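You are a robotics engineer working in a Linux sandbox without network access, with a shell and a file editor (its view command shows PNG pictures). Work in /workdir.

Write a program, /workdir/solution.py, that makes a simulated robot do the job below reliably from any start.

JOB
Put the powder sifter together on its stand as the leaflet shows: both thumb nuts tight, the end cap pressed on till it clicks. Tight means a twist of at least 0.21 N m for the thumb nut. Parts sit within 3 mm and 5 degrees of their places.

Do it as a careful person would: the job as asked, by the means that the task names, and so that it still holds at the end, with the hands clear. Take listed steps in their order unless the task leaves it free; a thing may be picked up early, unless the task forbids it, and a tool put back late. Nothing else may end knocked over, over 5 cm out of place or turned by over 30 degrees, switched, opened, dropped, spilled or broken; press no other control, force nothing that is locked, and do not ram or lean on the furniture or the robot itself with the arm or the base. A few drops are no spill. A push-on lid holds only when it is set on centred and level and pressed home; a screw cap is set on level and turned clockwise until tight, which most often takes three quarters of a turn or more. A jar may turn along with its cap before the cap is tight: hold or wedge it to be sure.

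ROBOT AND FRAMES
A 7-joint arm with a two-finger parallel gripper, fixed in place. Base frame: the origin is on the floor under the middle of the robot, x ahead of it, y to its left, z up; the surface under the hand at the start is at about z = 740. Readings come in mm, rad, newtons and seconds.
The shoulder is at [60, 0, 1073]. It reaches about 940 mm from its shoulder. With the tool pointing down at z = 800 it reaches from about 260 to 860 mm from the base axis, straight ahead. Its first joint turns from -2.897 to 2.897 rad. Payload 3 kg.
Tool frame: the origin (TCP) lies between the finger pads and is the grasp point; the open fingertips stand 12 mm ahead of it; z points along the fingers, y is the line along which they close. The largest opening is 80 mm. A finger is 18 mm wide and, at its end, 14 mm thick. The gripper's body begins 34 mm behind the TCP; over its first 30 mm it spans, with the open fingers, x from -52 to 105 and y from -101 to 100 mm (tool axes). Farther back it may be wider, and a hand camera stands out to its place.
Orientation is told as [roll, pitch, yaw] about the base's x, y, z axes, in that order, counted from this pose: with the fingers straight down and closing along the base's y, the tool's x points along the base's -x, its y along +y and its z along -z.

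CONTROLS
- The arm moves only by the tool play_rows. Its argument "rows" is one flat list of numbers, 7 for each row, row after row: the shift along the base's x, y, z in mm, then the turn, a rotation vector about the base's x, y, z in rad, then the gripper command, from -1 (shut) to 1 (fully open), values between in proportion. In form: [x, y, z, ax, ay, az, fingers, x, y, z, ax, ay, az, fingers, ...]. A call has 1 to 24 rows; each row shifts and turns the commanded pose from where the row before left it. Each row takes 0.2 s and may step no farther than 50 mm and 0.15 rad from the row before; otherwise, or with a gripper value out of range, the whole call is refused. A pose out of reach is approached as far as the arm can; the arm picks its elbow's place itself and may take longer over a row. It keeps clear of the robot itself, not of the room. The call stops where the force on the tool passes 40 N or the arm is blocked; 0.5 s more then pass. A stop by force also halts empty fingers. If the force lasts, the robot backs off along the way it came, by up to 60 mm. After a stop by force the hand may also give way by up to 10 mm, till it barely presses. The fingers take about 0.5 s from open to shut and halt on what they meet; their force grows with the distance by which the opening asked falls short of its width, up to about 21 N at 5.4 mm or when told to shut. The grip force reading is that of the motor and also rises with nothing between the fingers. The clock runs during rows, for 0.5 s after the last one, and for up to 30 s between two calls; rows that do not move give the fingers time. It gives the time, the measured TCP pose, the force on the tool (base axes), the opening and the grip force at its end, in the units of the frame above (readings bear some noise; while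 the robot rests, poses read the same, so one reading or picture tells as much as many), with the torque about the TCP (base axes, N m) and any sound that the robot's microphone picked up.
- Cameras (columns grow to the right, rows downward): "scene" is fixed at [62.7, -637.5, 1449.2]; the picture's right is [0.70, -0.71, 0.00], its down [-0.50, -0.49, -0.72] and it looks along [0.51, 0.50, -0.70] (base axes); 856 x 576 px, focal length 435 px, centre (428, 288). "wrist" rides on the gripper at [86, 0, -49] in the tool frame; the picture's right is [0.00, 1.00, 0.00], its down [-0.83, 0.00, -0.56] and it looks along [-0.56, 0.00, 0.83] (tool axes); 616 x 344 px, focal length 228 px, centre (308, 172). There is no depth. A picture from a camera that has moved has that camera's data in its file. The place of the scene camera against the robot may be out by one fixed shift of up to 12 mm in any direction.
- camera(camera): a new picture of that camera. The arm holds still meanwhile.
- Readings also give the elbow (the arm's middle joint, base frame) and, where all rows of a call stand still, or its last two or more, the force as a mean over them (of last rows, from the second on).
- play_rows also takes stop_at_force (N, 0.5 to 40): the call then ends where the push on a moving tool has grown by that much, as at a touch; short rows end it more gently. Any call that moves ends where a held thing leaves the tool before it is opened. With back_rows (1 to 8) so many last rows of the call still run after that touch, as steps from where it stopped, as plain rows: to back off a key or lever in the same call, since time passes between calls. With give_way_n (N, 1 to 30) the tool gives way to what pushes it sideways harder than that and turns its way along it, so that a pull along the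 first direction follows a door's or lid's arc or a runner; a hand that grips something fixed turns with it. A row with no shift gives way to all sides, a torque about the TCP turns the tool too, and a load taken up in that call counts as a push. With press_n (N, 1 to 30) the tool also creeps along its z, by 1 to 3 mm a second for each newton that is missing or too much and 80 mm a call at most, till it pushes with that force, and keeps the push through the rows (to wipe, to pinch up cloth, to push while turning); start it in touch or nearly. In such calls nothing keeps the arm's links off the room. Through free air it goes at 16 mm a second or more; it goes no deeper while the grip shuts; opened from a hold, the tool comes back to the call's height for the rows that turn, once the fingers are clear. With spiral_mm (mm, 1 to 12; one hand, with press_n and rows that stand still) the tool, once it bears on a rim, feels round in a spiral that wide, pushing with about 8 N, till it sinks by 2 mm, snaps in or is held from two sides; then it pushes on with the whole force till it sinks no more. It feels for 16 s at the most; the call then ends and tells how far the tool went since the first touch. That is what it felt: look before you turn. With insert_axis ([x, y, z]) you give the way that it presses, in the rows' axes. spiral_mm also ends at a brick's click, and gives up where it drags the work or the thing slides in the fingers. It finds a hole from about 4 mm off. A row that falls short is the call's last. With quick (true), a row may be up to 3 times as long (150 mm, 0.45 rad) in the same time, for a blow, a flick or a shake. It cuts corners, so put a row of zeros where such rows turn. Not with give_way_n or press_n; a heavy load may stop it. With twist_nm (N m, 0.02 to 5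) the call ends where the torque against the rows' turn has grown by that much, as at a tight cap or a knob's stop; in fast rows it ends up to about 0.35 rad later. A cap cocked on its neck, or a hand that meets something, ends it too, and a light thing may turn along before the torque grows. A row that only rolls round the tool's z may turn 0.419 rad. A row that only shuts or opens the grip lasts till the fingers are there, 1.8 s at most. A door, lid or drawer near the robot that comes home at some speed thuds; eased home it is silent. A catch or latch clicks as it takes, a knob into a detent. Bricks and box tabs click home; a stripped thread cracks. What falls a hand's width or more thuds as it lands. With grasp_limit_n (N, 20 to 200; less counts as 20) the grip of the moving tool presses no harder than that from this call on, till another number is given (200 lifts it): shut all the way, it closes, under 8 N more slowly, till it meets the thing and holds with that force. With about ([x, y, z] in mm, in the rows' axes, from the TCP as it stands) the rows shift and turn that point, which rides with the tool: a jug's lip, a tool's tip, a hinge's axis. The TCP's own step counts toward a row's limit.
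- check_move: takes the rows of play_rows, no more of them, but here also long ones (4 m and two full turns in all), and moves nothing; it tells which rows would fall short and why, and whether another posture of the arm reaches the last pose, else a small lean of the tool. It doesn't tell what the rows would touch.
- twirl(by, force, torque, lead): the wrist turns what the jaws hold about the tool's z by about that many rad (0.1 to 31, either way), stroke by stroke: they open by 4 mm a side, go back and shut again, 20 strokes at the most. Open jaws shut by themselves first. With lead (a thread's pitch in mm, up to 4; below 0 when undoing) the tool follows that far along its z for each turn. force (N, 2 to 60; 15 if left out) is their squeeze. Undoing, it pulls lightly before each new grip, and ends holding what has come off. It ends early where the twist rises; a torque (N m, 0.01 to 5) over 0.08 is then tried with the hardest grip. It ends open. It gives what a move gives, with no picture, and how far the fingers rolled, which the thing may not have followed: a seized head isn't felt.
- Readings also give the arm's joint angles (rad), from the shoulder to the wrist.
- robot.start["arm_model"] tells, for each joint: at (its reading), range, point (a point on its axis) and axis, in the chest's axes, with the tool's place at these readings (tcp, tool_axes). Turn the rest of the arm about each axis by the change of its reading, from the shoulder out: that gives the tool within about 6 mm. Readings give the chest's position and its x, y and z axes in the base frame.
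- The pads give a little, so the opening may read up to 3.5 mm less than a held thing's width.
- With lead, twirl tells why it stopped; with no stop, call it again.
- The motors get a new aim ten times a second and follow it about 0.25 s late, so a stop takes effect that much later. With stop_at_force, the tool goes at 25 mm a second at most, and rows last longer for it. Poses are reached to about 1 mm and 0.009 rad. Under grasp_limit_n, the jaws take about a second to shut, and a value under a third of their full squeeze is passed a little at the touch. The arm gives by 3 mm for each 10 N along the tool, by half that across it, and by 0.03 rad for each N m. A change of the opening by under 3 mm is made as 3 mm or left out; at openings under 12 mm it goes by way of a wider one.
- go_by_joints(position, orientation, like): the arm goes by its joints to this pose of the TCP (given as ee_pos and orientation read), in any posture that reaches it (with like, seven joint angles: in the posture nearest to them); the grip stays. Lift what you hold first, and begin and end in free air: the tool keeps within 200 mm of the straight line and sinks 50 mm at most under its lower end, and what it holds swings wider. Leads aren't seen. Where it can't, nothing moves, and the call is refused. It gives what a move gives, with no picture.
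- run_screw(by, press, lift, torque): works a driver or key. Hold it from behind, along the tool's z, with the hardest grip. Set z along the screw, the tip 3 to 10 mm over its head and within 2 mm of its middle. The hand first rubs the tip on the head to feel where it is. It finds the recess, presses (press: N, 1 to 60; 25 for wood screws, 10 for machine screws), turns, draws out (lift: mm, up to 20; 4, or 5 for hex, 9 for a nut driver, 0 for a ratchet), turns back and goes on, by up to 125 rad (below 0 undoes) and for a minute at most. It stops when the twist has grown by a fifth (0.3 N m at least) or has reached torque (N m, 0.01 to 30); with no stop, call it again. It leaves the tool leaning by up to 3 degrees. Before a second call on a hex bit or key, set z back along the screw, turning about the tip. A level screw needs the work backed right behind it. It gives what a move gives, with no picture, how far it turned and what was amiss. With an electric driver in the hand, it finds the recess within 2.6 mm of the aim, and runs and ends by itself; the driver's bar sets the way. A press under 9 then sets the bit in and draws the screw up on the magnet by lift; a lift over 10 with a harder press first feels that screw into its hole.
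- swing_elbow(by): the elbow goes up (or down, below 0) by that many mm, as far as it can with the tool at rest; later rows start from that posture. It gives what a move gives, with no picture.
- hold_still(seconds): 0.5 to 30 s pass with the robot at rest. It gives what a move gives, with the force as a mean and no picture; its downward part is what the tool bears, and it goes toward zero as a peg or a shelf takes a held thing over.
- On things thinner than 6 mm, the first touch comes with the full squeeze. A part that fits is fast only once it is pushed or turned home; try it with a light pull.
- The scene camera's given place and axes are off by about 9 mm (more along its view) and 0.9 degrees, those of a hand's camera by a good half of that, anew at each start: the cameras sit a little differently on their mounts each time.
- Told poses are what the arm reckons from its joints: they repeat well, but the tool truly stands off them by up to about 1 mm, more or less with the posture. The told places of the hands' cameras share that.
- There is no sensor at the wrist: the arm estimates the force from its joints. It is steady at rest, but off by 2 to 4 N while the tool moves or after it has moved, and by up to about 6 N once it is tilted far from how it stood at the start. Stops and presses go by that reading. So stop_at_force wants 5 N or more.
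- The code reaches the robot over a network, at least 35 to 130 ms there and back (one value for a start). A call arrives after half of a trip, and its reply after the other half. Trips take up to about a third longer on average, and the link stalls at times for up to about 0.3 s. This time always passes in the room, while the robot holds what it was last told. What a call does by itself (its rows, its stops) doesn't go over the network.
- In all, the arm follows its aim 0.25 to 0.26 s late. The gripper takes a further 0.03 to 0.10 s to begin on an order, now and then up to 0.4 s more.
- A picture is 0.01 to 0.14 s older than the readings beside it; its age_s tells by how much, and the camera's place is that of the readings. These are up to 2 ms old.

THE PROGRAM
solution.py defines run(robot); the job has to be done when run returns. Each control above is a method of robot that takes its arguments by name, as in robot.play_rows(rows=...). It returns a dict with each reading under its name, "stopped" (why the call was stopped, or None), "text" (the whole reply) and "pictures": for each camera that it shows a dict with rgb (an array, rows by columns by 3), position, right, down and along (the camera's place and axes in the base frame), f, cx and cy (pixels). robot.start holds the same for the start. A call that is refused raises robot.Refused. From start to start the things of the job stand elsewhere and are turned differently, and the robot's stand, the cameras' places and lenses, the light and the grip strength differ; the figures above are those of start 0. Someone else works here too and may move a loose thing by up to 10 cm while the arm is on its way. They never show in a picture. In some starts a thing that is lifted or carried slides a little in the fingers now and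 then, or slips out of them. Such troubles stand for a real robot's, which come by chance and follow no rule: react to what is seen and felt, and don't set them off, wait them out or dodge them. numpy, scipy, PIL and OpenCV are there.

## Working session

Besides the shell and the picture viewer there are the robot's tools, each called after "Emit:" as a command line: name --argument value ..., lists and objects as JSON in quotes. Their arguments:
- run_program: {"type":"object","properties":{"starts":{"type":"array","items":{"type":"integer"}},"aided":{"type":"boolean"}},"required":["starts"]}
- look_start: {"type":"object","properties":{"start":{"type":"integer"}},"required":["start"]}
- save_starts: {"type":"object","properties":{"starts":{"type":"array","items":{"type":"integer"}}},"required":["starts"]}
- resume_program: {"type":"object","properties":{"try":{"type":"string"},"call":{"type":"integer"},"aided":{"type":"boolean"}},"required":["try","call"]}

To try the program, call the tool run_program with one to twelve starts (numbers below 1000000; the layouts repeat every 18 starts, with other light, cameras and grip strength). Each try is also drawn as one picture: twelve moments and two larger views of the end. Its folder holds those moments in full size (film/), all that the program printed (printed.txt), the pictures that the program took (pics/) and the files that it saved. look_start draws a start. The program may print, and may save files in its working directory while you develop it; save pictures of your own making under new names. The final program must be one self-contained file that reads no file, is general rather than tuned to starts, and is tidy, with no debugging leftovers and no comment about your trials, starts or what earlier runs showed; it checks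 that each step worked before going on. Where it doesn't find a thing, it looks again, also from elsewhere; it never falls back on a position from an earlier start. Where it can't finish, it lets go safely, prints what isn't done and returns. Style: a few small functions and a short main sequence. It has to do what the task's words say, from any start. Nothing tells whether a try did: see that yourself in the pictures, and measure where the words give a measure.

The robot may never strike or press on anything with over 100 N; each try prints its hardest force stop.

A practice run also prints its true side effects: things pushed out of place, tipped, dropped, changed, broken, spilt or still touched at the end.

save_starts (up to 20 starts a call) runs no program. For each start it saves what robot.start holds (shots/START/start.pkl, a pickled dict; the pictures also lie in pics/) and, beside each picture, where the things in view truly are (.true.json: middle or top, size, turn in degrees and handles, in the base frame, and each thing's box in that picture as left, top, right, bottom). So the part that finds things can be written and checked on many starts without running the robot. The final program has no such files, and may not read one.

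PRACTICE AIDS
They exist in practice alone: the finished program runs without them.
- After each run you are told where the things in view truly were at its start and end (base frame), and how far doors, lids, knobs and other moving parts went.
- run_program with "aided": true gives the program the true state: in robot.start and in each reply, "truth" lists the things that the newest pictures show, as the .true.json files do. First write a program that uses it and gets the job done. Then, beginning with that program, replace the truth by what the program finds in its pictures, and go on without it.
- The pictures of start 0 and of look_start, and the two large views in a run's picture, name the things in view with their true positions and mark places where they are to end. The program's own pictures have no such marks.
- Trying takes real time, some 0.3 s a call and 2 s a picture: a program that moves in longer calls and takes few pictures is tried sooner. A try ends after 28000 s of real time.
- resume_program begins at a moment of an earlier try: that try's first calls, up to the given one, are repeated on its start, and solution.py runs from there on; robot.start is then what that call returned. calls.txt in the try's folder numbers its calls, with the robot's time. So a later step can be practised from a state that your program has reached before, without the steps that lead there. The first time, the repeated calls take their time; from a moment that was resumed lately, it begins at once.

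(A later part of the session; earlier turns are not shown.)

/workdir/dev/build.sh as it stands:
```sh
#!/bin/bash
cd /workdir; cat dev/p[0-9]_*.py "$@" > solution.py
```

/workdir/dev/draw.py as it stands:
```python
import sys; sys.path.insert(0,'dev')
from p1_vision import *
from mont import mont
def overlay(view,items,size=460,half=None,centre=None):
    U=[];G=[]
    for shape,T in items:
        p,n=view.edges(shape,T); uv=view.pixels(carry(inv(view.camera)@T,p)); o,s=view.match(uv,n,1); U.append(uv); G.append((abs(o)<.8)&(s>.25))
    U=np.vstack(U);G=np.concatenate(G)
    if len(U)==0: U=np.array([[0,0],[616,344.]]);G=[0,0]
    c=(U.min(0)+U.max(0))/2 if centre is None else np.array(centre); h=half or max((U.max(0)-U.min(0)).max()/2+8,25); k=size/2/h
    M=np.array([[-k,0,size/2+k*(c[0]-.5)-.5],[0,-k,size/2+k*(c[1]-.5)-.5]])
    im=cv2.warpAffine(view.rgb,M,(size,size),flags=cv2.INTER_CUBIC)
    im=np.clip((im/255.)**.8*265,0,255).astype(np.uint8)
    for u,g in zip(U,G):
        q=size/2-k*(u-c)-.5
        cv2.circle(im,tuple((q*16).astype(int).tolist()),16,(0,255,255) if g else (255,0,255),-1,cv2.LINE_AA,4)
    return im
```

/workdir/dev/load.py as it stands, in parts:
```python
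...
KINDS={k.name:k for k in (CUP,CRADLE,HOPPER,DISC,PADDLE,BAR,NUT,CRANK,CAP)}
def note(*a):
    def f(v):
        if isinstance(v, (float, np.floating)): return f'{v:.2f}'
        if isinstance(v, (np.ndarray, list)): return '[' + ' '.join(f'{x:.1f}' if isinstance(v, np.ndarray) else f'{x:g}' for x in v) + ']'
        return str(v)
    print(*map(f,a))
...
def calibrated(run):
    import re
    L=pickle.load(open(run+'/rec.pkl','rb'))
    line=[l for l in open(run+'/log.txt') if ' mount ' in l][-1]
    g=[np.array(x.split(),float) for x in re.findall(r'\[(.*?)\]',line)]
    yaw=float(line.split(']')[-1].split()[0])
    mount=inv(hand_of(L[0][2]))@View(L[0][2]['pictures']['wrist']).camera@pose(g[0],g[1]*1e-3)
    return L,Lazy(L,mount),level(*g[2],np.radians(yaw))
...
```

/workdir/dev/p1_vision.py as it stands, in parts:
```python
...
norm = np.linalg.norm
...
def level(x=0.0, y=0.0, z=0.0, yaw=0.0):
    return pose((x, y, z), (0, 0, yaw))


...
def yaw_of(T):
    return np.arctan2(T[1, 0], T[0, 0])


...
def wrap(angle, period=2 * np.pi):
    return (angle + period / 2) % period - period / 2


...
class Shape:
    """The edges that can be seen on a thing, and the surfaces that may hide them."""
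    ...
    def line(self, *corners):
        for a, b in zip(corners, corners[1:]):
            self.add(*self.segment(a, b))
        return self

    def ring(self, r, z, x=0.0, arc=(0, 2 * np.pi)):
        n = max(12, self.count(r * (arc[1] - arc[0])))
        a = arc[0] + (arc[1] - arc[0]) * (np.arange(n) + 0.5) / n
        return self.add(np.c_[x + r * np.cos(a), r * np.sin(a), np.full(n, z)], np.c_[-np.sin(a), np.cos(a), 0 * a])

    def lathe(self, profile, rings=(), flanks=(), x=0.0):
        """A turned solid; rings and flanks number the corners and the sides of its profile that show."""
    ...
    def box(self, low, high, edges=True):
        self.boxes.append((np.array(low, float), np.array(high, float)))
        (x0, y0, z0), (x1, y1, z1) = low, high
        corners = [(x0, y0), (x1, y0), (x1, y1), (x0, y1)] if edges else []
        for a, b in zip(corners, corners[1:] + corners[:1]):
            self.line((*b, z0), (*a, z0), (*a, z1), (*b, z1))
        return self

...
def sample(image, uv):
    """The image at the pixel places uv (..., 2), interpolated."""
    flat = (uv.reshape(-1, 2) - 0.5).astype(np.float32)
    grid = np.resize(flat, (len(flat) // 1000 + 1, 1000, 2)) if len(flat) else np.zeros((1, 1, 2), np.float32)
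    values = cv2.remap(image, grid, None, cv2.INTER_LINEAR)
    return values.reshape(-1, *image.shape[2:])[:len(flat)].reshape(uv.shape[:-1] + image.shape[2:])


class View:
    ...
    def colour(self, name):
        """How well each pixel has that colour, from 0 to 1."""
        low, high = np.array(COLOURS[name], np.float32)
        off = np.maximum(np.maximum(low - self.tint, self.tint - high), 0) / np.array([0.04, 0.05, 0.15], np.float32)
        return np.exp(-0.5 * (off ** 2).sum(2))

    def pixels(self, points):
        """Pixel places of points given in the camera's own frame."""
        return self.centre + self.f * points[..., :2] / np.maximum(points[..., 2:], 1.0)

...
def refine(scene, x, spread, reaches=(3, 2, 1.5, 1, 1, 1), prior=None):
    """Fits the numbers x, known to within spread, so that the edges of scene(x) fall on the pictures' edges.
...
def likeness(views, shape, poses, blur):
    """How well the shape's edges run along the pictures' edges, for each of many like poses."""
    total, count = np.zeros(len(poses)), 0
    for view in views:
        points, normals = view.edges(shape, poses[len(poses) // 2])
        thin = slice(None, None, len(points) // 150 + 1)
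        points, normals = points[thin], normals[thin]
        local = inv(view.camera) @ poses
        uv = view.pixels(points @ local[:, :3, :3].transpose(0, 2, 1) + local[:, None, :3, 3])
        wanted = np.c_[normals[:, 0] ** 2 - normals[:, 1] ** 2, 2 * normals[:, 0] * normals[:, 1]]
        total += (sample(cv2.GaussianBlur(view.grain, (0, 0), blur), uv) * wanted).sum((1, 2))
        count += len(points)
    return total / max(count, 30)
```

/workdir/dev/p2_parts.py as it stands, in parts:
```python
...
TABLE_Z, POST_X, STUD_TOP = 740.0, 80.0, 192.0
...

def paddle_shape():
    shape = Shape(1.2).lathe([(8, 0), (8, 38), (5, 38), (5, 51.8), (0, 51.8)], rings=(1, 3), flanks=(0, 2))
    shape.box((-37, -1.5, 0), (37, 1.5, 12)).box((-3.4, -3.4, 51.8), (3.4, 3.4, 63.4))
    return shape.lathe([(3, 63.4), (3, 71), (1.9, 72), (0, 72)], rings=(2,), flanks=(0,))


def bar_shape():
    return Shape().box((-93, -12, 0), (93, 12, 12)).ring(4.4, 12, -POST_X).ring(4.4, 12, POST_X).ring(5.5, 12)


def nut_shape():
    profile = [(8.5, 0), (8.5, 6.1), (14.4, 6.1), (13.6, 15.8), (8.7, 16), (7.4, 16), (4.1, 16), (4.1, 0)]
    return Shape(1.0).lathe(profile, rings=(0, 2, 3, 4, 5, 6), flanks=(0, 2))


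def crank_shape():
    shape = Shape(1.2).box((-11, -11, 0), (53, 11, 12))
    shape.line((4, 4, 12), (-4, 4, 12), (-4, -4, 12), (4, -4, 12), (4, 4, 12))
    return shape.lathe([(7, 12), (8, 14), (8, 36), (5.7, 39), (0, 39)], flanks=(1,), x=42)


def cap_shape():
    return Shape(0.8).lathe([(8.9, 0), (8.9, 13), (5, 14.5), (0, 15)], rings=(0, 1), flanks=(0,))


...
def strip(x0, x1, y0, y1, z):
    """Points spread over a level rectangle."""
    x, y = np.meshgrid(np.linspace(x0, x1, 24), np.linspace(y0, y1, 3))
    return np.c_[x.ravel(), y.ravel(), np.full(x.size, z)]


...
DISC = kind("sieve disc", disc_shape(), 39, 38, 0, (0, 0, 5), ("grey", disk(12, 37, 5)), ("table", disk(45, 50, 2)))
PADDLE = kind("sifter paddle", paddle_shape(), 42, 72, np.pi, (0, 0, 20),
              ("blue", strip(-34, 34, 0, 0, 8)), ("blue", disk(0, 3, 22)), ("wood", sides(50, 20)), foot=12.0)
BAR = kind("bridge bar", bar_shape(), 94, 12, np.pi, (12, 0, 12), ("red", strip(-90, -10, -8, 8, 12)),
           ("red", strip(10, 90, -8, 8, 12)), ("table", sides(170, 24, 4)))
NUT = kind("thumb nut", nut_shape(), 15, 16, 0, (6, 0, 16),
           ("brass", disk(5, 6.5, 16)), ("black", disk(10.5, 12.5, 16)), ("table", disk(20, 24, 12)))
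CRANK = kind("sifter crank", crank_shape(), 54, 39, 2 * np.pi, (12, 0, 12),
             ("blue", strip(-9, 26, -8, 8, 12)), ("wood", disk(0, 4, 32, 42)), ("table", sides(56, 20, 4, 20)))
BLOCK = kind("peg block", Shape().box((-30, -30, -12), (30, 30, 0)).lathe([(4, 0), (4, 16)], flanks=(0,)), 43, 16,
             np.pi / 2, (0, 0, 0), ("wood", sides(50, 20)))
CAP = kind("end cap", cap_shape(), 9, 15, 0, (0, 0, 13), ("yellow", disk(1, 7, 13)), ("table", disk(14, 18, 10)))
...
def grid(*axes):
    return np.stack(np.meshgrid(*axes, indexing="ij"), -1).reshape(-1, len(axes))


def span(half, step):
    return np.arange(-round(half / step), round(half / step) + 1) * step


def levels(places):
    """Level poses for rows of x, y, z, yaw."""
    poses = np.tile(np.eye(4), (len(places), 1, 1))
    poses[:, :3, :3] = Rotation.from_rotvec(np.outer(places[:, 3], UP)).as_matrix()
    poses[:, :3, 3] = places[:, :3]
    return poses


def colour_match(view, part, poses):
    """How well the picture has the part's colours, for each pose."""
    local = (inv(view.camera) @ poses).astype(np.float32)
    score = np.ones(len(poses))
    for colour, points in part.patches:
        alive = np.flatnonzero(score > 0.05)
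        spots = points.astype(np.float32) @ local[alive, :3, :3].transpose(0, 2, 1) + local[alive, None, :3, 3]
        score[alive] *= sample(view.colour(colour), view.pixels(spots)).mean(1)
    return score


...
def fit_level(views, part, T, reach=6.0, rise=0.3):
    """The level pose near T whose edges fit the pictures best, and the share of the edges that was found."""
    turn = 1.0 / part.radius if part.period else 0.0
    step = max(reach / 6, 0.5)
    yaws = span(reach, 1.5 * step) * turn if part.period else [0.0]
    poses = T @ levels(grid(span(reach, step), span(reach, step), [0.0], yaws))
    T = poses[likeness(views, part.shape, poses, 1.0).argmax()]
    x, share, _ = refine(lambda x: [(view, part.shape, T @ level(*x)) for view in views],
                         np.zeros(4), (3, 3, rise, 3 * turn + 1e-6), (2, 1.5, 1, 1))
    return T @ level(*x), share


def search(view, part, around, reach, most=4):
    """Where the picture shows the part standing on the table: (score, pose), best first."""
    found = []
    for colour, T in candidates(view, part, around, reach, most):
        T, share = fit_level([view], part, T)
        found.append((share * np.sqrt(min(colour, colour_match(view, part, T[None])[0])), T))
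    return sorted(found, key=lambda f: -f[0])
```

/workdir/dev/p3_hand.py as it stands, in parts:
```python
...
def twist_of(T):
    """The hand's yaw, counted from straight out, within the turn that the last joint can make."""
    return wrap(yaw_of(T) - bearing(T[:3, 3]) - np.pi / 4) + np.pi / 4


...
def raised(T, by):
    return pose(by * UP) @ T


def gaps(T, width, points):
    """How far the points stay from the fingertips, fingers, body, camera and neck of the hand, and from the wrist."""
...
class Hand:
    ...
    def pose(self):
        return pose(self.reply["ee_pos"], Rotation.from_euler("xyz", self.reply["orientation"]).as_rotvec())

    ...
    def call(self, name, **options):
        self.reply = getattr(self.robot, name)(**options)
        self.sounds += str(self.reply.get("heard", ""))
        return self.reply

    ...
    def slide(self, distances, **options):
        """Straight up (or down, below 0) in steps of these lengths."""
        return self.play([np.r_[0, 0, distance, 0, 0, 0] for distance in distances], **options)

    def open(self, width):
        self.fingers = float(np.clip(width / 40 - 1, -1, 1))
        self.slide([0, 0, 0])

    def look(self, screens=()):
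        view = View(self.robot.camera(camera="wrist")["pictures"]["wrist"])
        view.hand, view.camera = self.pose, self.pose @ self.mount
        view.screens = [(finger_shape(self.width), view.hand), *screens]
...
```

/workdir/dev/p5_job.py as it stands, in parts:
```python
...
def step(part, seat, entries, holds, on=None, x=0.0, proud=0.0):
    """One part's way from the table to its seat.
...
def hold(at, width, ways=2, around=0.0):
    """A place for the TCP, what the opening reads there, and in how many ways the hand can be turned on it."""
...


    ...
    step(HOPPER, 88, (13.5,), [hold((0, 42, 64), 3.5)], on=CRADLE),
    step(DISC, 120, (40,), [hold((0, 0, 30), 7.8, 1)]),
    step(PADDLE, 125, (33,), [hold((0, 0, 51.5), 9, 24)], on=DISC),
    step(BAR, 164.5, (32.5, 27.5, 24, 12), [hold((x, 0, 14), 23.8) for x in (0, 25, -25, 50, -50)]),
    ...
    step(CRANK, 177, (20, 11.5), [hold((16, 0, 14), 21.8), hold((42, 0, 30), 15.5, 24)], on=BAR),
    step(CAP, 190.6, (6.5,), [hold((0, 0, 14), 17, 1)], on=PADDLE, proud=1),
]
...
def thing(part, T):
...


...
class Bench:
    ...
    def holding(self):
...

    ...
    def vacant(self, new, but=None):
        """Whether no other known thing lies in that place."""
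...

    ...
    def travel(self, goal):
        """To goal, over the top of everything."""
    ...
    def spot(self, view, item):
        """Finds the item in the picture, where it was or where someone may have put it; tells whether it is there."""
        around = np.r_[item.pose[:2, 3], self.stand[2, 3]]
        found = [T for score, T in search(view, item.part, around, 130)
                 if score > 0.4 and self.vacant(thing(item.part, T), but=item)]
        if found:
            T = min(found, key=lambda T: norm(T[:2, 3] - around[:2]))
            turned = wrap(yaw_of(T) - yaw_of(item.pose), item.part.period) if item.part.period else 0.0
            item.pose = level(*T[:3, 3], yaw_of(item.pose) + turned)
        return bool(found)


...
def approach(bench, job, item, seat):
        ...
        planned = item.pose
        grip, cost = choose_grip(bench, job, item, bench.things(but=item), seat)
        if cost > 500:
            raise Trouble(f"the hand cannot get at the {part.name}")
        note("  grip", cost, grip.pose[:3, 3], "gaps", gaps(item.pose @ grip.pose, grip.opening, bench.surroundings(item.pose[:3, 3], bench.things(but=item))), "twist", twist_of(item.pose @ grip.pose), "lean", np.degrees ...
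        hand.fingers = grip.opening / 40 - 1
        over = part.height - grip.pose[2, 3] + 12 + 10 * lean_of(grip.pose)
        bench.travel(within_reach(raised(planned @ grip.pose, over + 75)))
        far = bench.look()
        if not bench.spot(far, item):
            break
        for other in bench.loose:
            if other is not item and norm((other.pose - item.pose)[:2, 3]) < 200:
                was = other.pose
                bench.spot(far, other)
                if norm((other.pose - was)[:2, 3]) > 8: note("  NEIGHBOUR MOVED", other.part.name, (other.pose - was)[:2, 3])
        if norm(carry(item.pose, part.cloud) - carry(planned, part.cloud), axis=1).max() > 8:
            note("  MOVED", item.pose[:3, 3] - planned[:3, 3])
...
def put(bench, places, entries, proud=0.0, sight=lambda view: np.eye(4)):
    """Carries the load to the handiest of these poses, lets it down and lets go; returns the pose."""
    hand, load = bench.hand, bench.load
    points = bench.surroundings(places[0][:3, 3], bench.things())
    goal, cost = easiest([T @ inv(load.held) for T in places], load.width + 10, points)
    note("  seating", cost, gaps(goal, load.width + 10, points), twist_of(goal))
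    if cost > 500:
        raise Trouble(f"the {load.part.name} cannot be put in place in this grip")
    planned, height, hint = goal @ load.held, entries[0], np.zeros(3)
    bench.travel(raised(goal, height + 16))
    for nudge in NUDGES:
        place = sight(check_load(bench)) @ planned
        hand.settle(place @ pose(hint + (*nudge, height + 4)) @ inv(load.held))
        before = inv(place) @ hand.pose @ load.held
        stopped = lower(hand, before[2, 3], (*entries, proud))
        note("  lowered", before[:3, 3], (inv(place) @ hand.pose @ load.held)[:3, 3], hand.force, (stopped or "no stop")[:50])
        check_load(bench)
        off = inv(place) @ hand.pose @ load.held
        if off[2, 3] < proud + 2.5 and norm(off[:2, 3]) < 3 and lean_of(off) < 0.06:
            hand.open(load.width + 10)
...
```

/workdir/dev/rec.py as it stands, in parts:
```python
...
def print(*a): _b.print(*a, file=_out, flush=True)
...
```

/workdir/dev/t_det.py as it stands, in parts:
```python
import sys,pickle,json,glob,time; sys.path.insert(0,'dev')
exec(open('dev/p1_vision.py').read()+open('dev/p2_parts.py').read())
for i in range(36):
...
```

```bash
cd /workdir && python - <<'EOF'
p='dev/p2_parts.py'; s=open(p).read()
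old=s[s.index('def paddle_shape():'):s.index('def nut_shape():')]
s=s.replace(old,'''def paddle_shape():
    shape = Shape(1.2).lathe([(8, 0), (8, 38.5), (5.1, 38.5), (5.1, 51.6), (0, 51.6)], rings=(0, 1, 3), flanks=(0, 2))
    shape.box((-36.9, -1.5, 1), (36.9, 1.5, 12.8)).box((-3.4, -3.4, 51.6), (3.4, 3.4, 63.7))
    return shape.lathe([(3, 63.7), (3, 71), (2, 72), (0, 72)], rings=(2,), flanks=(0,))


def bar_shape():
    shape = Shape(0.8).ring(4.6, 11.8, -POST_X).ring(4.6, 11.8, POST_X).ring(5.7, 11.8)
    shape.spacing = 3.0
    return shape.box((-93, -12, 0), (93, 12, 11.8))


''')
s=s.replace("box((-11, -11, 0), (53, 11, 12))","box((-11, -10.9, 0), (53, 10.9, 11.6))").replace("shape.line((4, 4, 12), (-4, 4, 12), (-4, -4, 12), (4, -4, 12), (4, 4, 12))","shape.line(*[(x, y, 11.6) for x, y in ((4, 4), (-4, 4), (-4, -4), (4, -4), (4, 4))])")
s=s.replace("[(8.9, 0), (8.9, 13), (5, 14.5), (0, 15)]","[(9.1, 0), (9.1, 13), (5, 14.5), (0, 15)]")
s=s.replace('''        score[alive] *= sample(view.colour(colour), view.pixels(spots)).mean(1)
''','''        uv = view.pixels(spots)
        inside = view.inside(uv)
        score[alive] *= (sample(view.colour(colour), uv) * inside).sum(1) / np.maximum(inside.sum(1), 0.5 * len(points))
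''')
s=s.replace('''    T = poses[likeness(views, part.shape, poses, 1.0).argmax()]
    x, share, _ = refine(lambda x: [(view, part.shape, T @ level(*x))''','''    T = poses[likeness(views, part.shape, poses, 1.0).argmax()]
    if part is BAR:
        poses = T @ levels(grid(span(5 * reach, 0.7), [0.0], [0.0], [0.0]))
        T = poses[likeness(views, part.shape, poses, 1.0).argmax()]
    x, share, _ = refine(lambda x: [(view, part.shape, T @ level(*x))''')
open(p,'w').write(s)

p='dev/p1_vision.py'; s=open(p).read()
s=s.replace("total, count = np.zeros(len(poses)), 0\n","total, count = np.zeros(len(poses)), np.zeros(len(poses))\n")
s=s.replace("""        count += len(points)
    return total / max(count, 30)""","""        count += np.maximum(view.inside(uv, 0).sum(1), 0.7 * len(points))
    return total / np.maximum(count, 30)""")
open(p,'w').write(s)

p='dev/p3_hand.py'; s=open(p).read()
s=s.replace('''    def open(self, width):''','''    def raise_elbow(self):
        """Brings the arm back into the upright plane through its shoulder, where gaps() takes it to be."""
        if abs(wrap(self.reply["joint angles"][6] + twist_of(self.pose))) > 0.12:
            self.call("swing_elbow", by=100)
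            note("  elbow", self.reply["joint angles"], wrap(self.reply["joint angles"][6] + twist_of(self.pose)), self.reply["stopped"])

    def open(self, width):''')
open(p,'w').write(s)

p='dev/p5_job.py'; s=open(p).read()
s=s.replace("step(DISC, 120, (40,)","step(DISC, 120.5, (39.5,)").replace("step(PADDLE, 125, (33,)","step(PADDLE, 126, (32.5,)")
s=s.replace("step(CAP, 190.6, (6.5,), [hold((0, 0, 14), 17, 1)], on=PADDLE, proud=1)","step(CAP, 191, (7,), [hold((0, 0, 14), 17, 1)], on=CRANK, proud=1)")
s=s.replace('''        far = bench.look()
''','''        hand.raise_elbow()
        far = bench.look()
''')
s=s.replace('''    bench.travel(raised(goal, height + 16))
''','''    bench.travel(raised(goal, height + 16))
    hand.raise_elbow()
''')
open(p,'w').write(s)
EOF
cat > /tmp/b.py <<'EOF'
exec(open('/workdir/dev/load.py').read())
# search quality on all far/near/survey views with truth
import collections
res=collections.defaultdict(list)
for run in sorted(glob.glob('runs/014_*'))[:]:
    L,D,stand=calibrated(run)
    calls=[int(l[:3])-2 for l in open(run+'/log.txt') if l[4:].strip().startswith('approach')][:12]
    for c in calls:
        if L[c][0]!='camera': continue
        v=D[c]
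        for t in v.truth:
            if t['name'] not in KINDS or t['foot_top_z'][0]>755 or t['tilt']>5 or (t['name']=='catch cup' and t['centre'][2]>775): continue
            part=KINDS[t['name']]; T=level(*t['centre'],np.radians(t['yaw']))@pose((-21 if part is CRANK else 0,0,-part.height/2))
            d=norm(T[:2,3]-v.hand[:2,3])
            if d>220: continue
            f=search(v,part,np.r_[T[:2,3],stand[2,3]],130)
            e=[(norm((F-T)[:2,3]),s) for s,F in f if s>0.4]
            good=[x for x in e if x[0]<3]; bad=[x for x in e if x[0]>=3 and (part is not NUT or x[0]<25)]
            res[part.name].append((d<70,bool(good),len(bad),good[0][1] if good else 0))
            if bad or (d<70 and not good): print(run[-2:],c,part.name,round(d),np.round(e,2).tolist())
for k,v in res.items():
    v=np.array(v,float); a=v[v[:,0]==1]; print(k,len(v),'found',v[:,1].mean().round(2),'bad',v[:,2].sum(),'| target',len(a),a[:,1].mean().round(2),'min score',a[:,3].min().round(2))
EOF
time python /tmp/b.py
```

```text
55 19 catch cup 2 [[0.75, 0.89], [101.22, 0.51]]
55 19 sieve disc 121 [[0.29, 0.81], [144.52, 0.56]]
55 74 bridge bar 131 [[0.73, 0.99], [9.12, 0.48]]
55 122 bridge bar 18 [[0.39, 0.98], [9.79, 0.41]]
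55 212 bridge bar 2 [[0.53, 0.97], [16.93, 0.44]]
58 132 bridge bar 1 [[0.14, 0.96], [11.02, 0.41]]
59 416 bridge bar 16 [[0.91, 1.0], [7.79, 0.41]]
60 124 bridge bar 0 [[0.55, 0.87], [10.73, 0.56]]
catch cup 7 found 1.0 bad 1.0 | target 7 1.0 min score 0.71
hopper cradle 9 found 0.89 bad 0.0 | target 6 1.0 min score 0.42
sieve disc 10 found 0.7 bad 1.0 | target 6 1.0 min score 0.78
sifter hopper 13 found 0.69 bad 0.0 | target 6 1.0 min score 0.72
bridge bar 20 found 0.95 bad 6.0 | target 12 1.0 min score 0.87
sifter paddle 8 found 0.88 bad 0.0 | target 6 1.0 min score 0.58
sifter crank 26 found 0.46 bad 0.0 | target 5 1.0 min score 0.76
end cap 20 found 0.75 bad 0.0 | target 6 1.0 min score 0.84
thumb nut 36 found 0.69 bad 0.0 | target 12 1.0 min score 0.47
real	0m22.180s
user	0m22.420s
sys	0m0.720s
```

```bash
cd /workdir && python - <<'EOF'
p='dev/p5_job.py'; s=open(p).read()
old=s[s.index("        found = [T for score, T in search(view, item.part, around, 130)"):s.index("            turned = wrap(yaw_of(T) - yaw_of(item.pose)")]
s=s.replace(old,'''        found = [(score - norm((T - item.pose)[:2, 3]) / 1000, T) for score, T in search(view, item.part, around, 130)
                 if self.vacant(thing(item.part, T), but=item)]
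        score, T = max(found, key=lambda f: f[0], default=(0, None))
        if score > 0.33:
''')
s=s.replace("        return bool(found)\n","        return score > 0.33\n")
open(p,'w').write(s)
EOF
cat > dev/x_quick.py <<'EOF'


def tighten(hand, job, seat): hand.open(42)
_confirm = confirm
def confirm(bench, job, seat):
    if job.part is NUT:
        bench.hand.slide([5, 10, 15]); bench.built.append(thing(NUT, raised(seat, 8)))
    else: _confirm(bench, job, seat)
_seat_part = seat_part
_let_go = let_go
def let_go(bench):
    lost = bench.load.part.name if bench.load and not bench.holding() else None
    _let_go(bench)
    if lost:
        r = bench.hand.robot.camera(camera="scene")
        note("LOST", lost, [t for t in r.get('truth') or [] if t['name'] == lost])
EOF
cat > dev/sum.sh <<'EOF'
#!/bin/bash
cd /workdir
for d in "$@"; do echo "== $d $(grep -c BLOCKED $d/log.txt) blocked; $(tail -1 $d/log.txt | cut -c1-120)"; awk '/^ *[0-9]+ (catch cup|hopper cradle|sifter hopper|sieve disc|sifter paddle|bridge bar|thumb nut|sifter crank|end cap)$/{p=$NF} /BLOCK|TROUBLE|MOVED|ROOM|EMPTY|LOST|Error|RIGHT/{print p,$0} /SLID/{if ($(NF-2)-$(NF-3)>0.3) print p,$0}' $d/log.txt | sed 's/  */ /g' | cut -c1-${W:-170} | head -${N:-8}; done
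EOF
chmod +x dev/sum.sh; dev/build.sh dev/x_quick.py dev/rec.py; rm -rf runs/00[0-7]_*
```

```text
(no output)
```

Emit:
run_program --starts '[61,62,63,64,65,66,67,68,69,70,71,72]' --aided true

```text
start 61: the program ran to its end; ended at 373 s after 240 calls; force stops 0; side effects: none; picture: runs/015_start61/film.png
truly, at the start (base frame, mm): catch cup middle [263.0, 378.0, 770.0], turned -90.0 degrees; hopper cradle middle [359.0, 671.0, 746.0], turned 159.0 degrees; sifter hopper middle [181.0, 464.0, 776.0], turned -80.0 degrees; sieve disc middle [396.0, 254.0, 759.0], turned 29.0 degrees; sifter paddle middle [572.0, 336.0, 788.0], turned -80.0 degrees; bridge bar middle [621.0, 448.0, 746.0], turned -55.0 degrees; sifter crank middle [458.0, 193.0, 759.0], turned -142.0 degrees; thumb nut middle [149.0, 754.0, 748.0], turned 39.0 degrees; thumb nut middle [521.0, 410.0, 748.0], turned 27.0 degrees; end cap middle [613.0, 217.0, 748.0], turned 2.0 degrees
truly, at the end (base frame, mm): hopper cradle middle [360.0, 460.0, 851.0], turned 135.0 degrees; sifter hopper middle [360.0, 459.0, 864.0], turned -65.0 degrees; sieve disc middle [361.0, 460.0, 880.0], turned 75.0 degrees; bridge bar middle [361.0, 460.0, 911.0], turned -45.0 degrees; sifter crank middle [377.0, 445.0, 937.0], turned -45.0 degrees; thumb nut middle [304.0, 516.0, 932.0], turned 68.0 degrees; thumb nut middle [417.0, 403.0, 932.0], turned -64.0 degrees; end cap middle [361.0, 460.0, 938.0], turned 92.0 degrees; leaflet middle [577.0, 747.0, 873.0], turned -46.0 degrees

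start 62: the program ran to its end; ended at 550 s after 355 calls; force stops 0; side effects: none; picture: runs/015_start62/film.png
truly, at the start (base frame, mm): catch cup middle [200.0, 364.0, 770.0], turned 141.0 degrees; hopper cradle middle [256.0, 612.0, 746.0], turned 18.0 degrees; sifter hopper middle [73.0, 511.0, 776.0], turned 135.0 degrees; sieve disc middle [727.0, 245.0, 759.0], turned -12.0 degrees; sifter paddle middle [494.0, 256.0, 788.0], turned -32.0 degrees; bridge bar middle [621.0, 373.0, 746.0], turned 131.0 degrees; sifter crank middle [491.0, 526.0, 759.0], turned 81.0 degrees; thumb nut middle [313.0, 281.0, 748.0], turned -65.0 degrees; thumb nut middle [420.0, 556.0, 748.0], turned 38.0 degrees; end cap middle [599.0, 151.0, 748.0], turned -25.0 degrees; peg block middle [494.0, 256.0, 754.0], turned -32.0 degrees
truly, at the end (base frame, mm): catch cup middle [324.0, 425.0, 782.0], turned -160.0 degrees; hopper cradle middle [325.0, 424.0, 851.0], turned 135.0 degrees; sifter hopper middle [325.0, 425.0, 864.0], turned 135.0 degrees; sieve disc middle [325.0, 425.0, 880.0], turned 34.0 degrees; bridge bar middle [326.0, 425.0, 911.0], turned 135.0 degrees; sifter crank middle [341.0, 410.0, 937.0], turned -45.0 degrees; thumb nut middle [269.0, 481.0, 932.0], turned -3.0 degrees; thumb nut middle [382.0, 368.0, 932.0], turned 150.0 degrees; end cap middle [325.0, 425.0, 938.0], turned 64.0 degrees; leaflet middle [611.0, 634.0, 873.0], turned -48.0 degrees

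start 63: the program ran to its end; ended at 356 s after 241 calls; force stops 0; side effects: none; picture: runs/015_start63/film.png
truly, at the start (base frame, mm): catch cup middle [75.0, 577.0, 770.0], turned 123.0 degrees; hopper cradle middle [179.0, 773.0, 746.0], turned -43.0 degrees; sifter hopper middle [-3.0, 688.0, 776.0], turned 171.0 degrees; sieve disc middle [465.0, 491.0, 759.0], turned 121.0 degrees; sifter paddle middle [425.0, 133.0, 788.0], turned -35.0 degrees; bridge bar middle [668.0, 243.0, 746.0], turned 64.0 degrees; sifter crank middle [399.0, 597.0, 759.0], turned -155.0 degrees; thumb nut middle [95.0, 485.0, 748.0], turned -171.0 degrees; thumb nut middle [333.0, 675.0, 748.0], turned 146.0 degrees; end cap middle [507.0, 395.0, 748.0], turned 32.0 degrees
truly, at the end (base frame, mm): catch cup middle [290.0, 461.0, 782.0], turned 108.0 degrees; hopper cradle middle [290.0, 460.0, 851.0], turned -46.0 degrees; sifter hopper middle [290.0, 460.0, 864.0], turned 171.0 degrees; sieve disc middle [289.0, 459.0, 880.0], turned 137.0 degrees; sifter paddle middle [289.0, 459.0, 902.0], turned -45.0 degrees; bridge bar middle [290.0, 460.0, 911.0], turned 135.0 degrees; sifter crank middle [305.0, 444.0, 937.0], turned -45.0 degrees; thumb nut middle [233.0, 516.0, 932.0], turned -152.0 degrees; thumb nut middle [346.0, 403.0, 932.0], turned -139.0 degrees; end cap middle [290.0, 459.0, 939.0], turned 77.0 degrees; leaflet middle [521.0, 692.0, 873.0], turned -45.0 degrees

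start 64: the program ran to its end; ended at 429 s after 286 calls; force stops 0; side effects: none; picture: runs/015_start64/film.png
truly, at the start (base frame, mm): catch cup middle [41.0, 575.0, 770.0], turned -126.0 degrees; hopper cradle middle [248.0, 759.0, 746.0], turned 163.0 degrees; sifter hopper middle [69.0, 848.0, 776.0], turned 22.0 degrees; sieve disc middle [317.0, 369.0, 759.0], turned -50.0 degrees; sifter paddle middle [488.0, 285.0, 788.0], turned -46.0 degrees; bridge bar middle [495.0, 433.0, 746.0], turned -47.0 degrees; sifter crank middle [402.0, 596.0, 759.0], turned -90.0 degrees; thumb nut middle [111.0, 602.0, 748.0], turned 51.0 degrees; thumb nut middle [153.0, 533.0, 748.0], turned -118.0 degrees; end cap middle [387.0, 451.0, 748.0], turned -163.0 degrees
truly, at the end (base frame, mm): catch cup middle [255.0, 566.0, 782.0], turned -144.0 degrees; hopper cradle middle [255.0, 566.0, 851.0], turned -45.0 degrees; sifter hopper middle [255.0, 567.0, 864.0], turned -9.0 degrees; sieve disc middle [255.0, 566.0, 880.0], turned -50.0 degrees; bridge bar middle [255.0, 566.0, 911.0], turned -45.0 degrees; sifter crank middle [270.0, 551.0, 937.0], turned -45.0 degrees; thumb nut middle [198.0, 622.0, 932.0], turned 171.0 degrees; thumb nut middle [311.0, 509.0, 932.0], turned -58.0 degrees; end cap middle [255.0, 566.0, 939.0], turned -149.0 degrees; leaflet middle [442.0, 888.0, 873.0], turned -45.0 degrees

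start 65: the program ran to its end; ended at 383 s after 238 calls; force stops 0; side effects: none; picture: runs/015_start65/film.png
truly, at the start (base frame, mm): catch cup middle [22.0, 573.0, 770.0], turned 2.0 degrees; hopper cradle middle [171.0, 693.0, 746.0], turned -118.0 degrees; sifter hopper middle [74.0, 827.0, 776.0], turned -90.0 degrees; sieve disc middle [427.0, 543.0, 759.0], turned -53.0 degrees; sifter paddle middle [467.0, 223.0, 788.0], turned -57.0 degrees; bridge bar middle [611.0, 307.0, 746.0], turned 98.0 degrees; sifter crank middle [180.0, 365.0, 759.0], turned -75.0 degrees; thumb nut middle [342.0, 597.0, 748.0], turned -96.0 degrees; thumb nut middle [281.0, 305.0, 748.0], turned -122.0 degrees; end cap middle [527.0, 141.0, 748.0], turned -165.0 degrees
truly, at the end (base frame, mm): catch cup middle [255.0, 496.0, 782.0], turned -13.0 degrees; hopper cradle middle [255.0, 496.0, 851.0], turned 135.0 degrees; sifter hopper middle [255.0, 495.0, 864.0], turned -135.0 degrees; sieve disc middle [255.0, 494.0, 880.0], turned -53.0 degrees; bridge bar middle [254.0, 495.0, 911.0], turned 135.0 degrees; sifter crank middle [270.0, 479.0, 937.0], turned -45.0 degrees; thumb nut middle [198.0, 552.0, 932.0], turned -172.0 degrees; thumb nut middle [311.0, 438.0, 932.0], turned -77.0 degrees; end cap middle [255.0, 495.0, 939.0], turned -75.0 degrees; leaflet middle [513.0, 766.0, 873.0], turned -43.0 degrees

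start 66: the program ran to its end; ended at 162 s after 80 calls; force stops 0; side effects: none; picture: runs/015_start66/film.png
truly, at the start (base frame, mm): catch cup middle [105.0, 508.0, 770.0], turned -119.0 degrees; hopper cradle middle [240.0, 812.0, 746.0], turned -49.0 degrees; sifter hopper middle [47.0, 822.0, 776.0], turned 129.0 degrees; sieve disc middle [320.0, 272.0, 759.0], turned -32.0 degrees; sifter paddle middle [540.0, 262.0, 788.0], turned -35.0 degrees; bridge bar middle [639.0, 451.0, 746.0], turned 25.0 degrees; sifter crank middle [501.0, 529.0, 759.0], turned -122.0 degrees; thumb nut middle [192.0, 454.0, 748.0], turned 162.0 degrees; thumb nut middle [376.0, 604.0, 748.0], turned -57.0 degrees; end cap middle [321.0, 386.0, 748.0], turned -57.0 degrees
truly, at the end (base frame, mm): hopper cradle middle [326.0, 495.0, 851.0], turned -45.0 degrees; sifter hopper middle [189.0, 662.0, 776.0], turned 94.0 degrees; thumb nut middle [192.0, 454.0, 748.0], turned 162.0 degrees; thumb nut middle [376.0, 604.0, 748.0], turned -57.0 degrees; leaflet middle [493.0, 800.0, 873.0], turned -46.0 degrees

start 67: the program ran to its end; ended at 335 s after 214 calls; force stops 0; side effects: none; picture: runs/015_start67/film.png
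truly, at the start (base frame, mm): catch cup middle [620.0, 132.0, 770.0], turned 88.0 degrees; hopper cradle middle [627.0, 460.0, 746.0], turned 122.0 degrees; sifter hopper middle [391.0, 346.0, 776.0], turned 92.0 degrees; sieve disc middle [394.0, 28.0, 759.0], turned -86.0 degrees; sifter paddle middle [538.0, -24.0, 788.0], turned -87.0 degrees; bridge bar middle [780.0, -46.0, 746.0], turned 13.0 degrees; sifter crank middle [717.0, 195.0, 759.0], turned -119.0 degrees; thumb nut middle [368.0, 458.0, 748.0], turned -52.0 degrees; thumb nut middle [394.0, 128.0, 748.0], turned -136.0 degrees; end cap middle [430.0, 202.0, 748.0], turned 18.0 degrees
truly, at the end (base frame, mm): catch cup middle [531.0, 220.0, 782.0], turned 179.0 degrees; hopper cradle middle [530.0, 221.0, 851.0], turned 90.0 degrees; sifter hopper middle [531.0, 221.0, 864.0], turned 91.0 degrees; sieve disc middle [531.0, 220.0, 880.0], turned -71.0 degrees; sifter paddle middle [531.0, 219.0, 902.0], turned -90.0 degrees; bridge bar middle [531.0, 220.0, 911.0], turned 90.0 degrees; sifter crank middle [659.0, 112.0, 759.0], turned -124.0 degrees; thumb nut middle [530.0, 300.0, 932.0], turned -46.0 degrees; thumb nut middle [530.0, 140.0, 932.0], turned -91.0 degrees; end cap middle [430.0, 202.0, 748.0], turned 18.0 degrees; leaflet middle [885.0, 273.0, 873.0], turned -87.0 degrees; peg block middle [538.0, -24.0, 754.0], turned -87.0 degrees

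start 68: the program ran to its end; ended at 389 s after 250 calls; force stops 0; side effects: none; picture: runs/015_start68/film.png
truly, at the start (base frame, mm): catch cup middle [257.0, 689.0, 770.0], turned 75.0 degrees; hopper cradle middle [44.0, 720.0, 746.0], turned 47.0 degrees; sifter hopper middle [63.0, 557.0, 776.0], turned -175.0 degrees; sieve disc middle [419.0, 255.0, 759.0], turned -43.0 degrees; sifter paddle middle [442.0, 371.0, 788.0], turned -46.0 degrees; bridge bar middle [571.0, 403.0, 746.0], turned 111.0 degrees; sifter crank middle [419.0, 503.0, 759.0], turned -108.0 degrees; thumb nut middle [237.0, 450.0, 748.0], turned -49.0 degrees; thumb nut middle [176.0, 492.0, 748.0], turned 47.0 degrees; end cap middle [359.0, 436.0, 748.0], turned 9.0 degrees; peg block middle [442.0, 371.0, 754.0], turned -46.0 degrees; leaflet middle [558.0, 705.0, 873.0], turned -57.0 degrees
truly, at the end (base frame, mm): hopper cradle middle [255.0, 566.0, 851.0], turned -45.0 degrees; sifter hopper middle [254.0, 567.0, 864.0], turned -175.0 degrees; sieve disc middle [255.0, 567.0, 880.0], turned -13.0 degrees; bridge bar middle [255.0, 567.0, 911.0], turned 135.0 degrees; sifter crank middle [270.0, 553.0, 937.0], turned -45.0 degrees; thumb nut middle [198.0, 622.0, 932.0], turned 27.0 degrees; thumb nut middle [311.0, 509.0, 932.0], turned 121.0 degrees; end cap middle [255.0, 568.0, 938.0], turned 39.0 degrees; leaflet middle [558.0, 705.0, 873.0], turned -57.0 degrees; peg block middle [442.0, 371.0, 754.0], turned -46.0 degrees

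start 69: the program ran to its end; ended at 412 s after 254 calls; force stops 0; side effects: none; picture: runs/015_start69/film.png
truly, at the start (base frame, mm): catch cup middle [204.0, 357.0, 770.0], turned -150.0 degrees; hopper cradle middle [187.0, 602.0, 746.0], turned 41.0 degrees; sifter hopper middle [357.0, 597.0, 776.0], turned 33.0 degrees; sieve disc middle [577.0, 305.0, 759.0], turned 42.0 degrees; sifter paddle middle [669.0, 238.0, 788.0], turned -33.0 degrees; bridge bar middle [641.0, 419.0, 746.0], turned -47.0 degrees; sifter crank middle [406.0, 470.0, 759.0], turned -108.0 degrees; thumb nut middle [219.0, 509.0, 748.0], turned 134.0 degrees; thumb nut middle [514.0, 412.0, 748.0], turned 41.0 degrees; end cap middle [425.0, 135.0, 748.0], turned -27.0 degrees
truly, at the end (base frame, mm): catch cup middle [360.0, 389.0, 782.0], turned -135.0 degrees; hopper cradle middle [361.0, 389.0, 851.0], turned 135.0 degrees; sifter hopper middle [361.0, 389.0, 864.0], turned 63.0 degrees; sieve disc middle [361.0, 389.0, 880.0], turned 132.0 degrees; sifter paddle middle [361.0, 389.0, 902.0], turned -46.0 degrees; bridge bar middle [361.0, 389.0, 911.0], turned -45.0 degrees; sifter crank middle [377.0, 374.0, 937.0], turned -46.0 degrees; thumb nut middle [304.0, 446.0, 932.0], turned 164.0 degrees; thumb nut middle [417.0, 333.0, 932.0], turned -64.0 degrees; end cap middle [361.0, 389.0, 938.0], turned 18.0 degrees

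start 70: the program ran to its end; ended at 258 s after 144 calls; force stops 0; side effects: none; picture: runs/015_start70/film.png
truly, at the start (base frame, mm): catch cup middle [201.0, 484.0, 770.0], turned 38.0 degrees; hopper cradle middle [265.0, 678.0, 746.0], turned -153.0 degrees; sifter hopper middle [0.0, 665.0, 776.0], turned 50.0 degrees; sieve disc middle [580.0, 390.0, 759.0], turned -73.0 degrees; sifter paddle middle [546.0, 217.0, 788.0], turned -40.0 degrees; bridge bar middle [787.0, 306.0, 746.0], turned -22.0 degrees; sifter crank middle [591.0, 89.0, 759.0], turned -109.0 degrees; thumb nut middle [540.0, 536.0, 748.0], turned 137.0 degrees; thumb nut middle [484.0, 566.0, 748.0], turned 48.0 degrees; end cap middle [748.0, 472.0, 748.0], turned -49.0 degrees; peg block middle [546.0, 217.0, 754.0], turned -40.0 degrees
truly, at the end (base frame, mm): catch cup middle [361.0, 460.0, 782.0], turned 82.0 degrees; hopper cradle middle [360.0, 459.0, 851.0], turned -45.0 degrees; sifter hopper middle [360.0, 459.0, 864.0], turned 49.0 degrees; sieve disc middle [360.0, 460.0, 880.0], turned -44.0 degrees; sifter paddle middle [360.0, 460.0, 902.0], turned -45.0 degrees; bridge bar middle [789.0, 317.0, 752.0], turned -14.0 degrees; sifter crank middle [591.0, 89.0, 759.0], turned -109.0 degrees; thumb nut middle [540.0, 536.0, 748.0], turned 137.0 degrees; thumb nut middle [484.0, 566.0, 748.0], turned 48.0 degrees; end cap middle [748.0, 472.0, 748.0], turned -49.0 degrees; sealed citric acid tub middle [969.0, 418.0, 804.0], turned -45.0 degrees; peg block middle [546.0, 217.0, 754.0], turned -40.0 degrees

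start 71: the program ran to its end; ended at 389 s after 260 calls; force stops 0; side effects: none; picture: runs/015_start71/film.png
truly, at the start (base frame, mm): catch cup middle [383.0, 299.0, 770.0], turned 8.0 degrees; hopper cradle middle [587.0, 322.0, 746.0], turned 138.0 degrees; sifter hopper middle [442.0, 537.0, 776.0], turned 62.0 degrees; sieve disc middle [374.0, -10.0, 759.0], turned -161.0 degrees; sifter paddle middle [378.0, -179.0, 788.0], turned -108.0 degrees; bridge bar middle [589.0, -13.0, 746.0], turned 100.0 degrees; sifter crank middle [500.0, -250.0, 759.0], turned -122.0 degrees; thumb nut middle [471.0, -5.0, 748.0], turned -163.0 degrees; thumb nut middle [408.0, 373.0, 748.0], turned -166.0 degrees; end cap middle [717.0, -10.0, 748.0], turned 141.0 degrees; peg block middle [378.0, -179.0, 754.0], turned -108.0 degrees
truly, at the end (base frame, mm): catch cup middle [480.0, 170.0, 782.0], turned -38.0 degrees; hopper cradle middle [481.0, 170.0, 851.0], turned 90.0 degrees; sifter hopper middle [481.0, 170.0, 864.0], turned 47.0 degrees; sieve disc middle [480.0, 171.0, 880.0], turned -131.0 degrees; sifter paddle middle [480.0, 170.0, 902.0], turned -90.0 degrees; bridge bar middle [480.0, 170.0, 911.0], turned 90.0 degrees; sifter crank middle [480.0, 149.0, 937.0], turned -90.0 degrees; thumb nut middle [480.0, 250.0, 932.0], turned -133.0 degrees; thumb nut middle [480.0, 90.0, 932.0], turned -166.0 degrees; end cap middle [480.0, 170.0, 938.0], turned -159.0 degrees; leaflet middle [847.0, 253.0, 873.0], turned -95.0 degrees

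start 72: the program ran to its end; ended at 122 s after 60 calls; force stops 0; side effects: none; picture: runs/015_start72/film.png
truly, at the start (base frame, mm): catch cup middle [488.0, -234.0, 770.0], turned 143.0 degrees; hopper cradle middle [791.0, -119.0, 746.0], turned 26.0 degrees; sifter hopper middle [616.0, -91.0, 776.0], turned -55.0 degrees; sieve disc middle [316.0, -409.0, 759.0], turned -107.0 degrees; sifter paddle middle [352.0, -531.0, 788.0], turned -126.0 degrees; bridge bar middle [566.0, -616.0, 746.0], turned 81.0 degrees; sifter crank middle [467.0, -508.0, 759.0], turned 80.0 degrees; thumb nut middle [411.0, -363.0, 748.0], turned -26.0 degrees; thumb nut middle [643.0, -408.0, 748.0], turned -103.0 degrees; end cap middle [424.0, -452.0, 748.0], turned -51.0 degrees; peg block middle [352.0, -531.0, 754.0], turned -126.0 degrees
truly, at the end (base frame, mm): catch cup middle [601.0, -290.0, 782.0], turned 173.0 degrees; hopper cradle middle [828.0, -199.0, 746.0], turned 26.0 degrees; sifter hopper middle [616.0, -91.0, 776.0], turned -55.0 degrees; sieve disc middle [316.0, -409.0, 759.0], turned -107.0 degrees; sifter paddle middle [352.0, -531.0, 788.0], turned -126.0 degrees; bridge bar middle [566.0, -616.0, 746.0], turned 81.0 degrees; sifter crank middle [467.0, -508.0, 759.0], turned 80.0 degrees; thumb nut middle [411.0, -363.0, 748.0], turned -26.0 degrees; thumb nut middle [643.0, -408.0, 748.0], turned -103.0 degrees; end cap middle [424.0, -452.0, 748.0], turned -51.0 degrees; leaflet middle [885.0, -432.0, 873.0], turned -138.0 degrees
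```

```bash
cd /workdir; dev/sum.sh runs/015_*
```

```text
== runs/015_start61 0 blocked; The sifter is put together.
== runs/015_start62 10 blocked; The sifter is put together.
cradle 61 held [-0.3 0.3 0.0] [-0.1 0.0 0.1] [-0.2 0.3 -1.5] [0.0 -0.1 0.1] 0.13 0.64 10.20 SLID
cradle 64 BLOCKED [-0.0 -0.5 59.8] 0.71
cradle 70 BLOCKED [-0.4 -0.4 59.6] 0.18
cradle 76 BLOCKED [1.1 -0.5 59.4] 0.71
cradle 81 BLOCKED [-0.9 -0.2 59.5] 0.33
cradle 89 BLOCKED [-0.5 1.6 58.5] 0.66
cradle 95 BLOCKED [1.2 0.5 59.0] 0.57
cradle 102 BLOCKED [3.2 1.2 59.8] 0.10
== runs/015_start63 0 blocked; The sifter is put together.
hopper 72 held [-0.1 1.1 0.2] [-0.0 0.1 -0.4] [-0.1 1.0 -0.1] [0.2 -0.2 -0.4] 0.63 0.93 3.40 SLID
== runs/015_start64 2 blocked; The sifter is put together.
cup 30 MAKE ROOM hopper cradle 455.58
cup 51 BLOCKED [-0.3 0.1 20.9] 0.47
cup 58 held [0.2 -0.2 0.1] [0.0 0.0 -0.0] [0.4 -1.3 1.6] [0.3 0.1 0.2] 0.13 0.58 10.20 SLID
cup 62 MOVED [4.2 -32.6 0.2]
cap 266 BLOCKED [0.7 0.4 4.4] 0.12
== runs/015_start65 0 blocked; The sifter is put together.
== runs/015_start66 0 blocked; 
hopper 77 TROUBLE the arm was stopped on its way (stopped in row 12: the held thing left the tool; the commanded pose is now the measured one)
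hopper note("LOST", lost, [t for t in r.get('truth') or [] if t['name'] == lost])
hopper TypeError: unsupported format string passed to dict.__format__
== runs/015_start67 1 blocked; 
hopper 81 held [0.0 -0.2 -0.1] [0.3 0.1 0.2] [-0.1 1.2 -0.5] [-0.0 -0.1 -0.2] 0.25 0.77 3.50 SLID
hopper 83 held [-0.0 0.1 0.1] [-0.1 -0.0 -0.1] [-0.0 0.1 -8.8] [0.3 -0.0 -0.0] 0.23 0.83 3.20 SLID
nut 170 BLOCKED [-0.1 0.4 14.5] 0.07
crank 211 TROUBLE the arm was stopped on its way (stopped in row 4: the held thing left the tool; the commanded pose is now the measured one)
crank note("LOST", lost, [t for t in r.get('truth') or [] if t['name'] == lost])
crank TypeError: unsupported format string passed to dict.__format__
== runs/015_start68 1 blocked; The sifter is put together.
cradle 45 TROUBLE the hopper cradle is not where it was seen
hopper 86 held [-0.0 0.2 -0.0] [0.1 -0.1 -0.1] [-0.0 1.1 -0.3] [0.2 -0.1 -0.1] 0.27 0.93 3.40 SLID
nut 192 BLOCKED [0.0 -0.2 12.9] 0.16
== runs/015_start69 0 blocked; The sifter is put together.
cup 26 MAKE ROOM sifter crank 485.63
cradle 79 held [-0.1 -0.2 0.1] [0.5 0.2 -0.1] [-0.2 -0.2 0.2] [1.1 0.2 -0.0] 0.50 0.91 10.60 SLID
hopper 91 held [-0.0 -0.0 -0.0] [0.0 -0.0 -0.1] [-0.0 1.1 -0.1] [0.3 -0.1 -0.0] 0.47 0.91 3.40 SLID
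== runs/015_start70 0 blocked; 
bar 141 TROUBLE the arm was stopped on its way (stopped in row 6: the held thing left the tool; the commanded pose is now the measured one)
bar note("LOST", lost, [t for t in r.get('truth') or [] if t['name'] == lost])
bar TypeError: unsupported format string passed to dict.__format__
== runs/015_start71 3 blocked; The sifter is put together.
nut 180 BLOCKED [0.5 0.5 14.1] 0.21
nut 187 BLOCKED [-0.1 -0.1 13.7] 0.21
nut 195 BLOCKED [0.9 0.3 14.9] 0.30
== runs/015_start72 0 blocked; 
cradle 57 TROUBLE the arm was stopped on its way (stopped in row 6: the held thing left the tool; the commanded pose is now the measured one)
cradle note("LOST", lost, [t for t in r.get('truth') or [] if t['name'] == lost])
cradle TypeError: unsupported format string passed to dict.__format__
```

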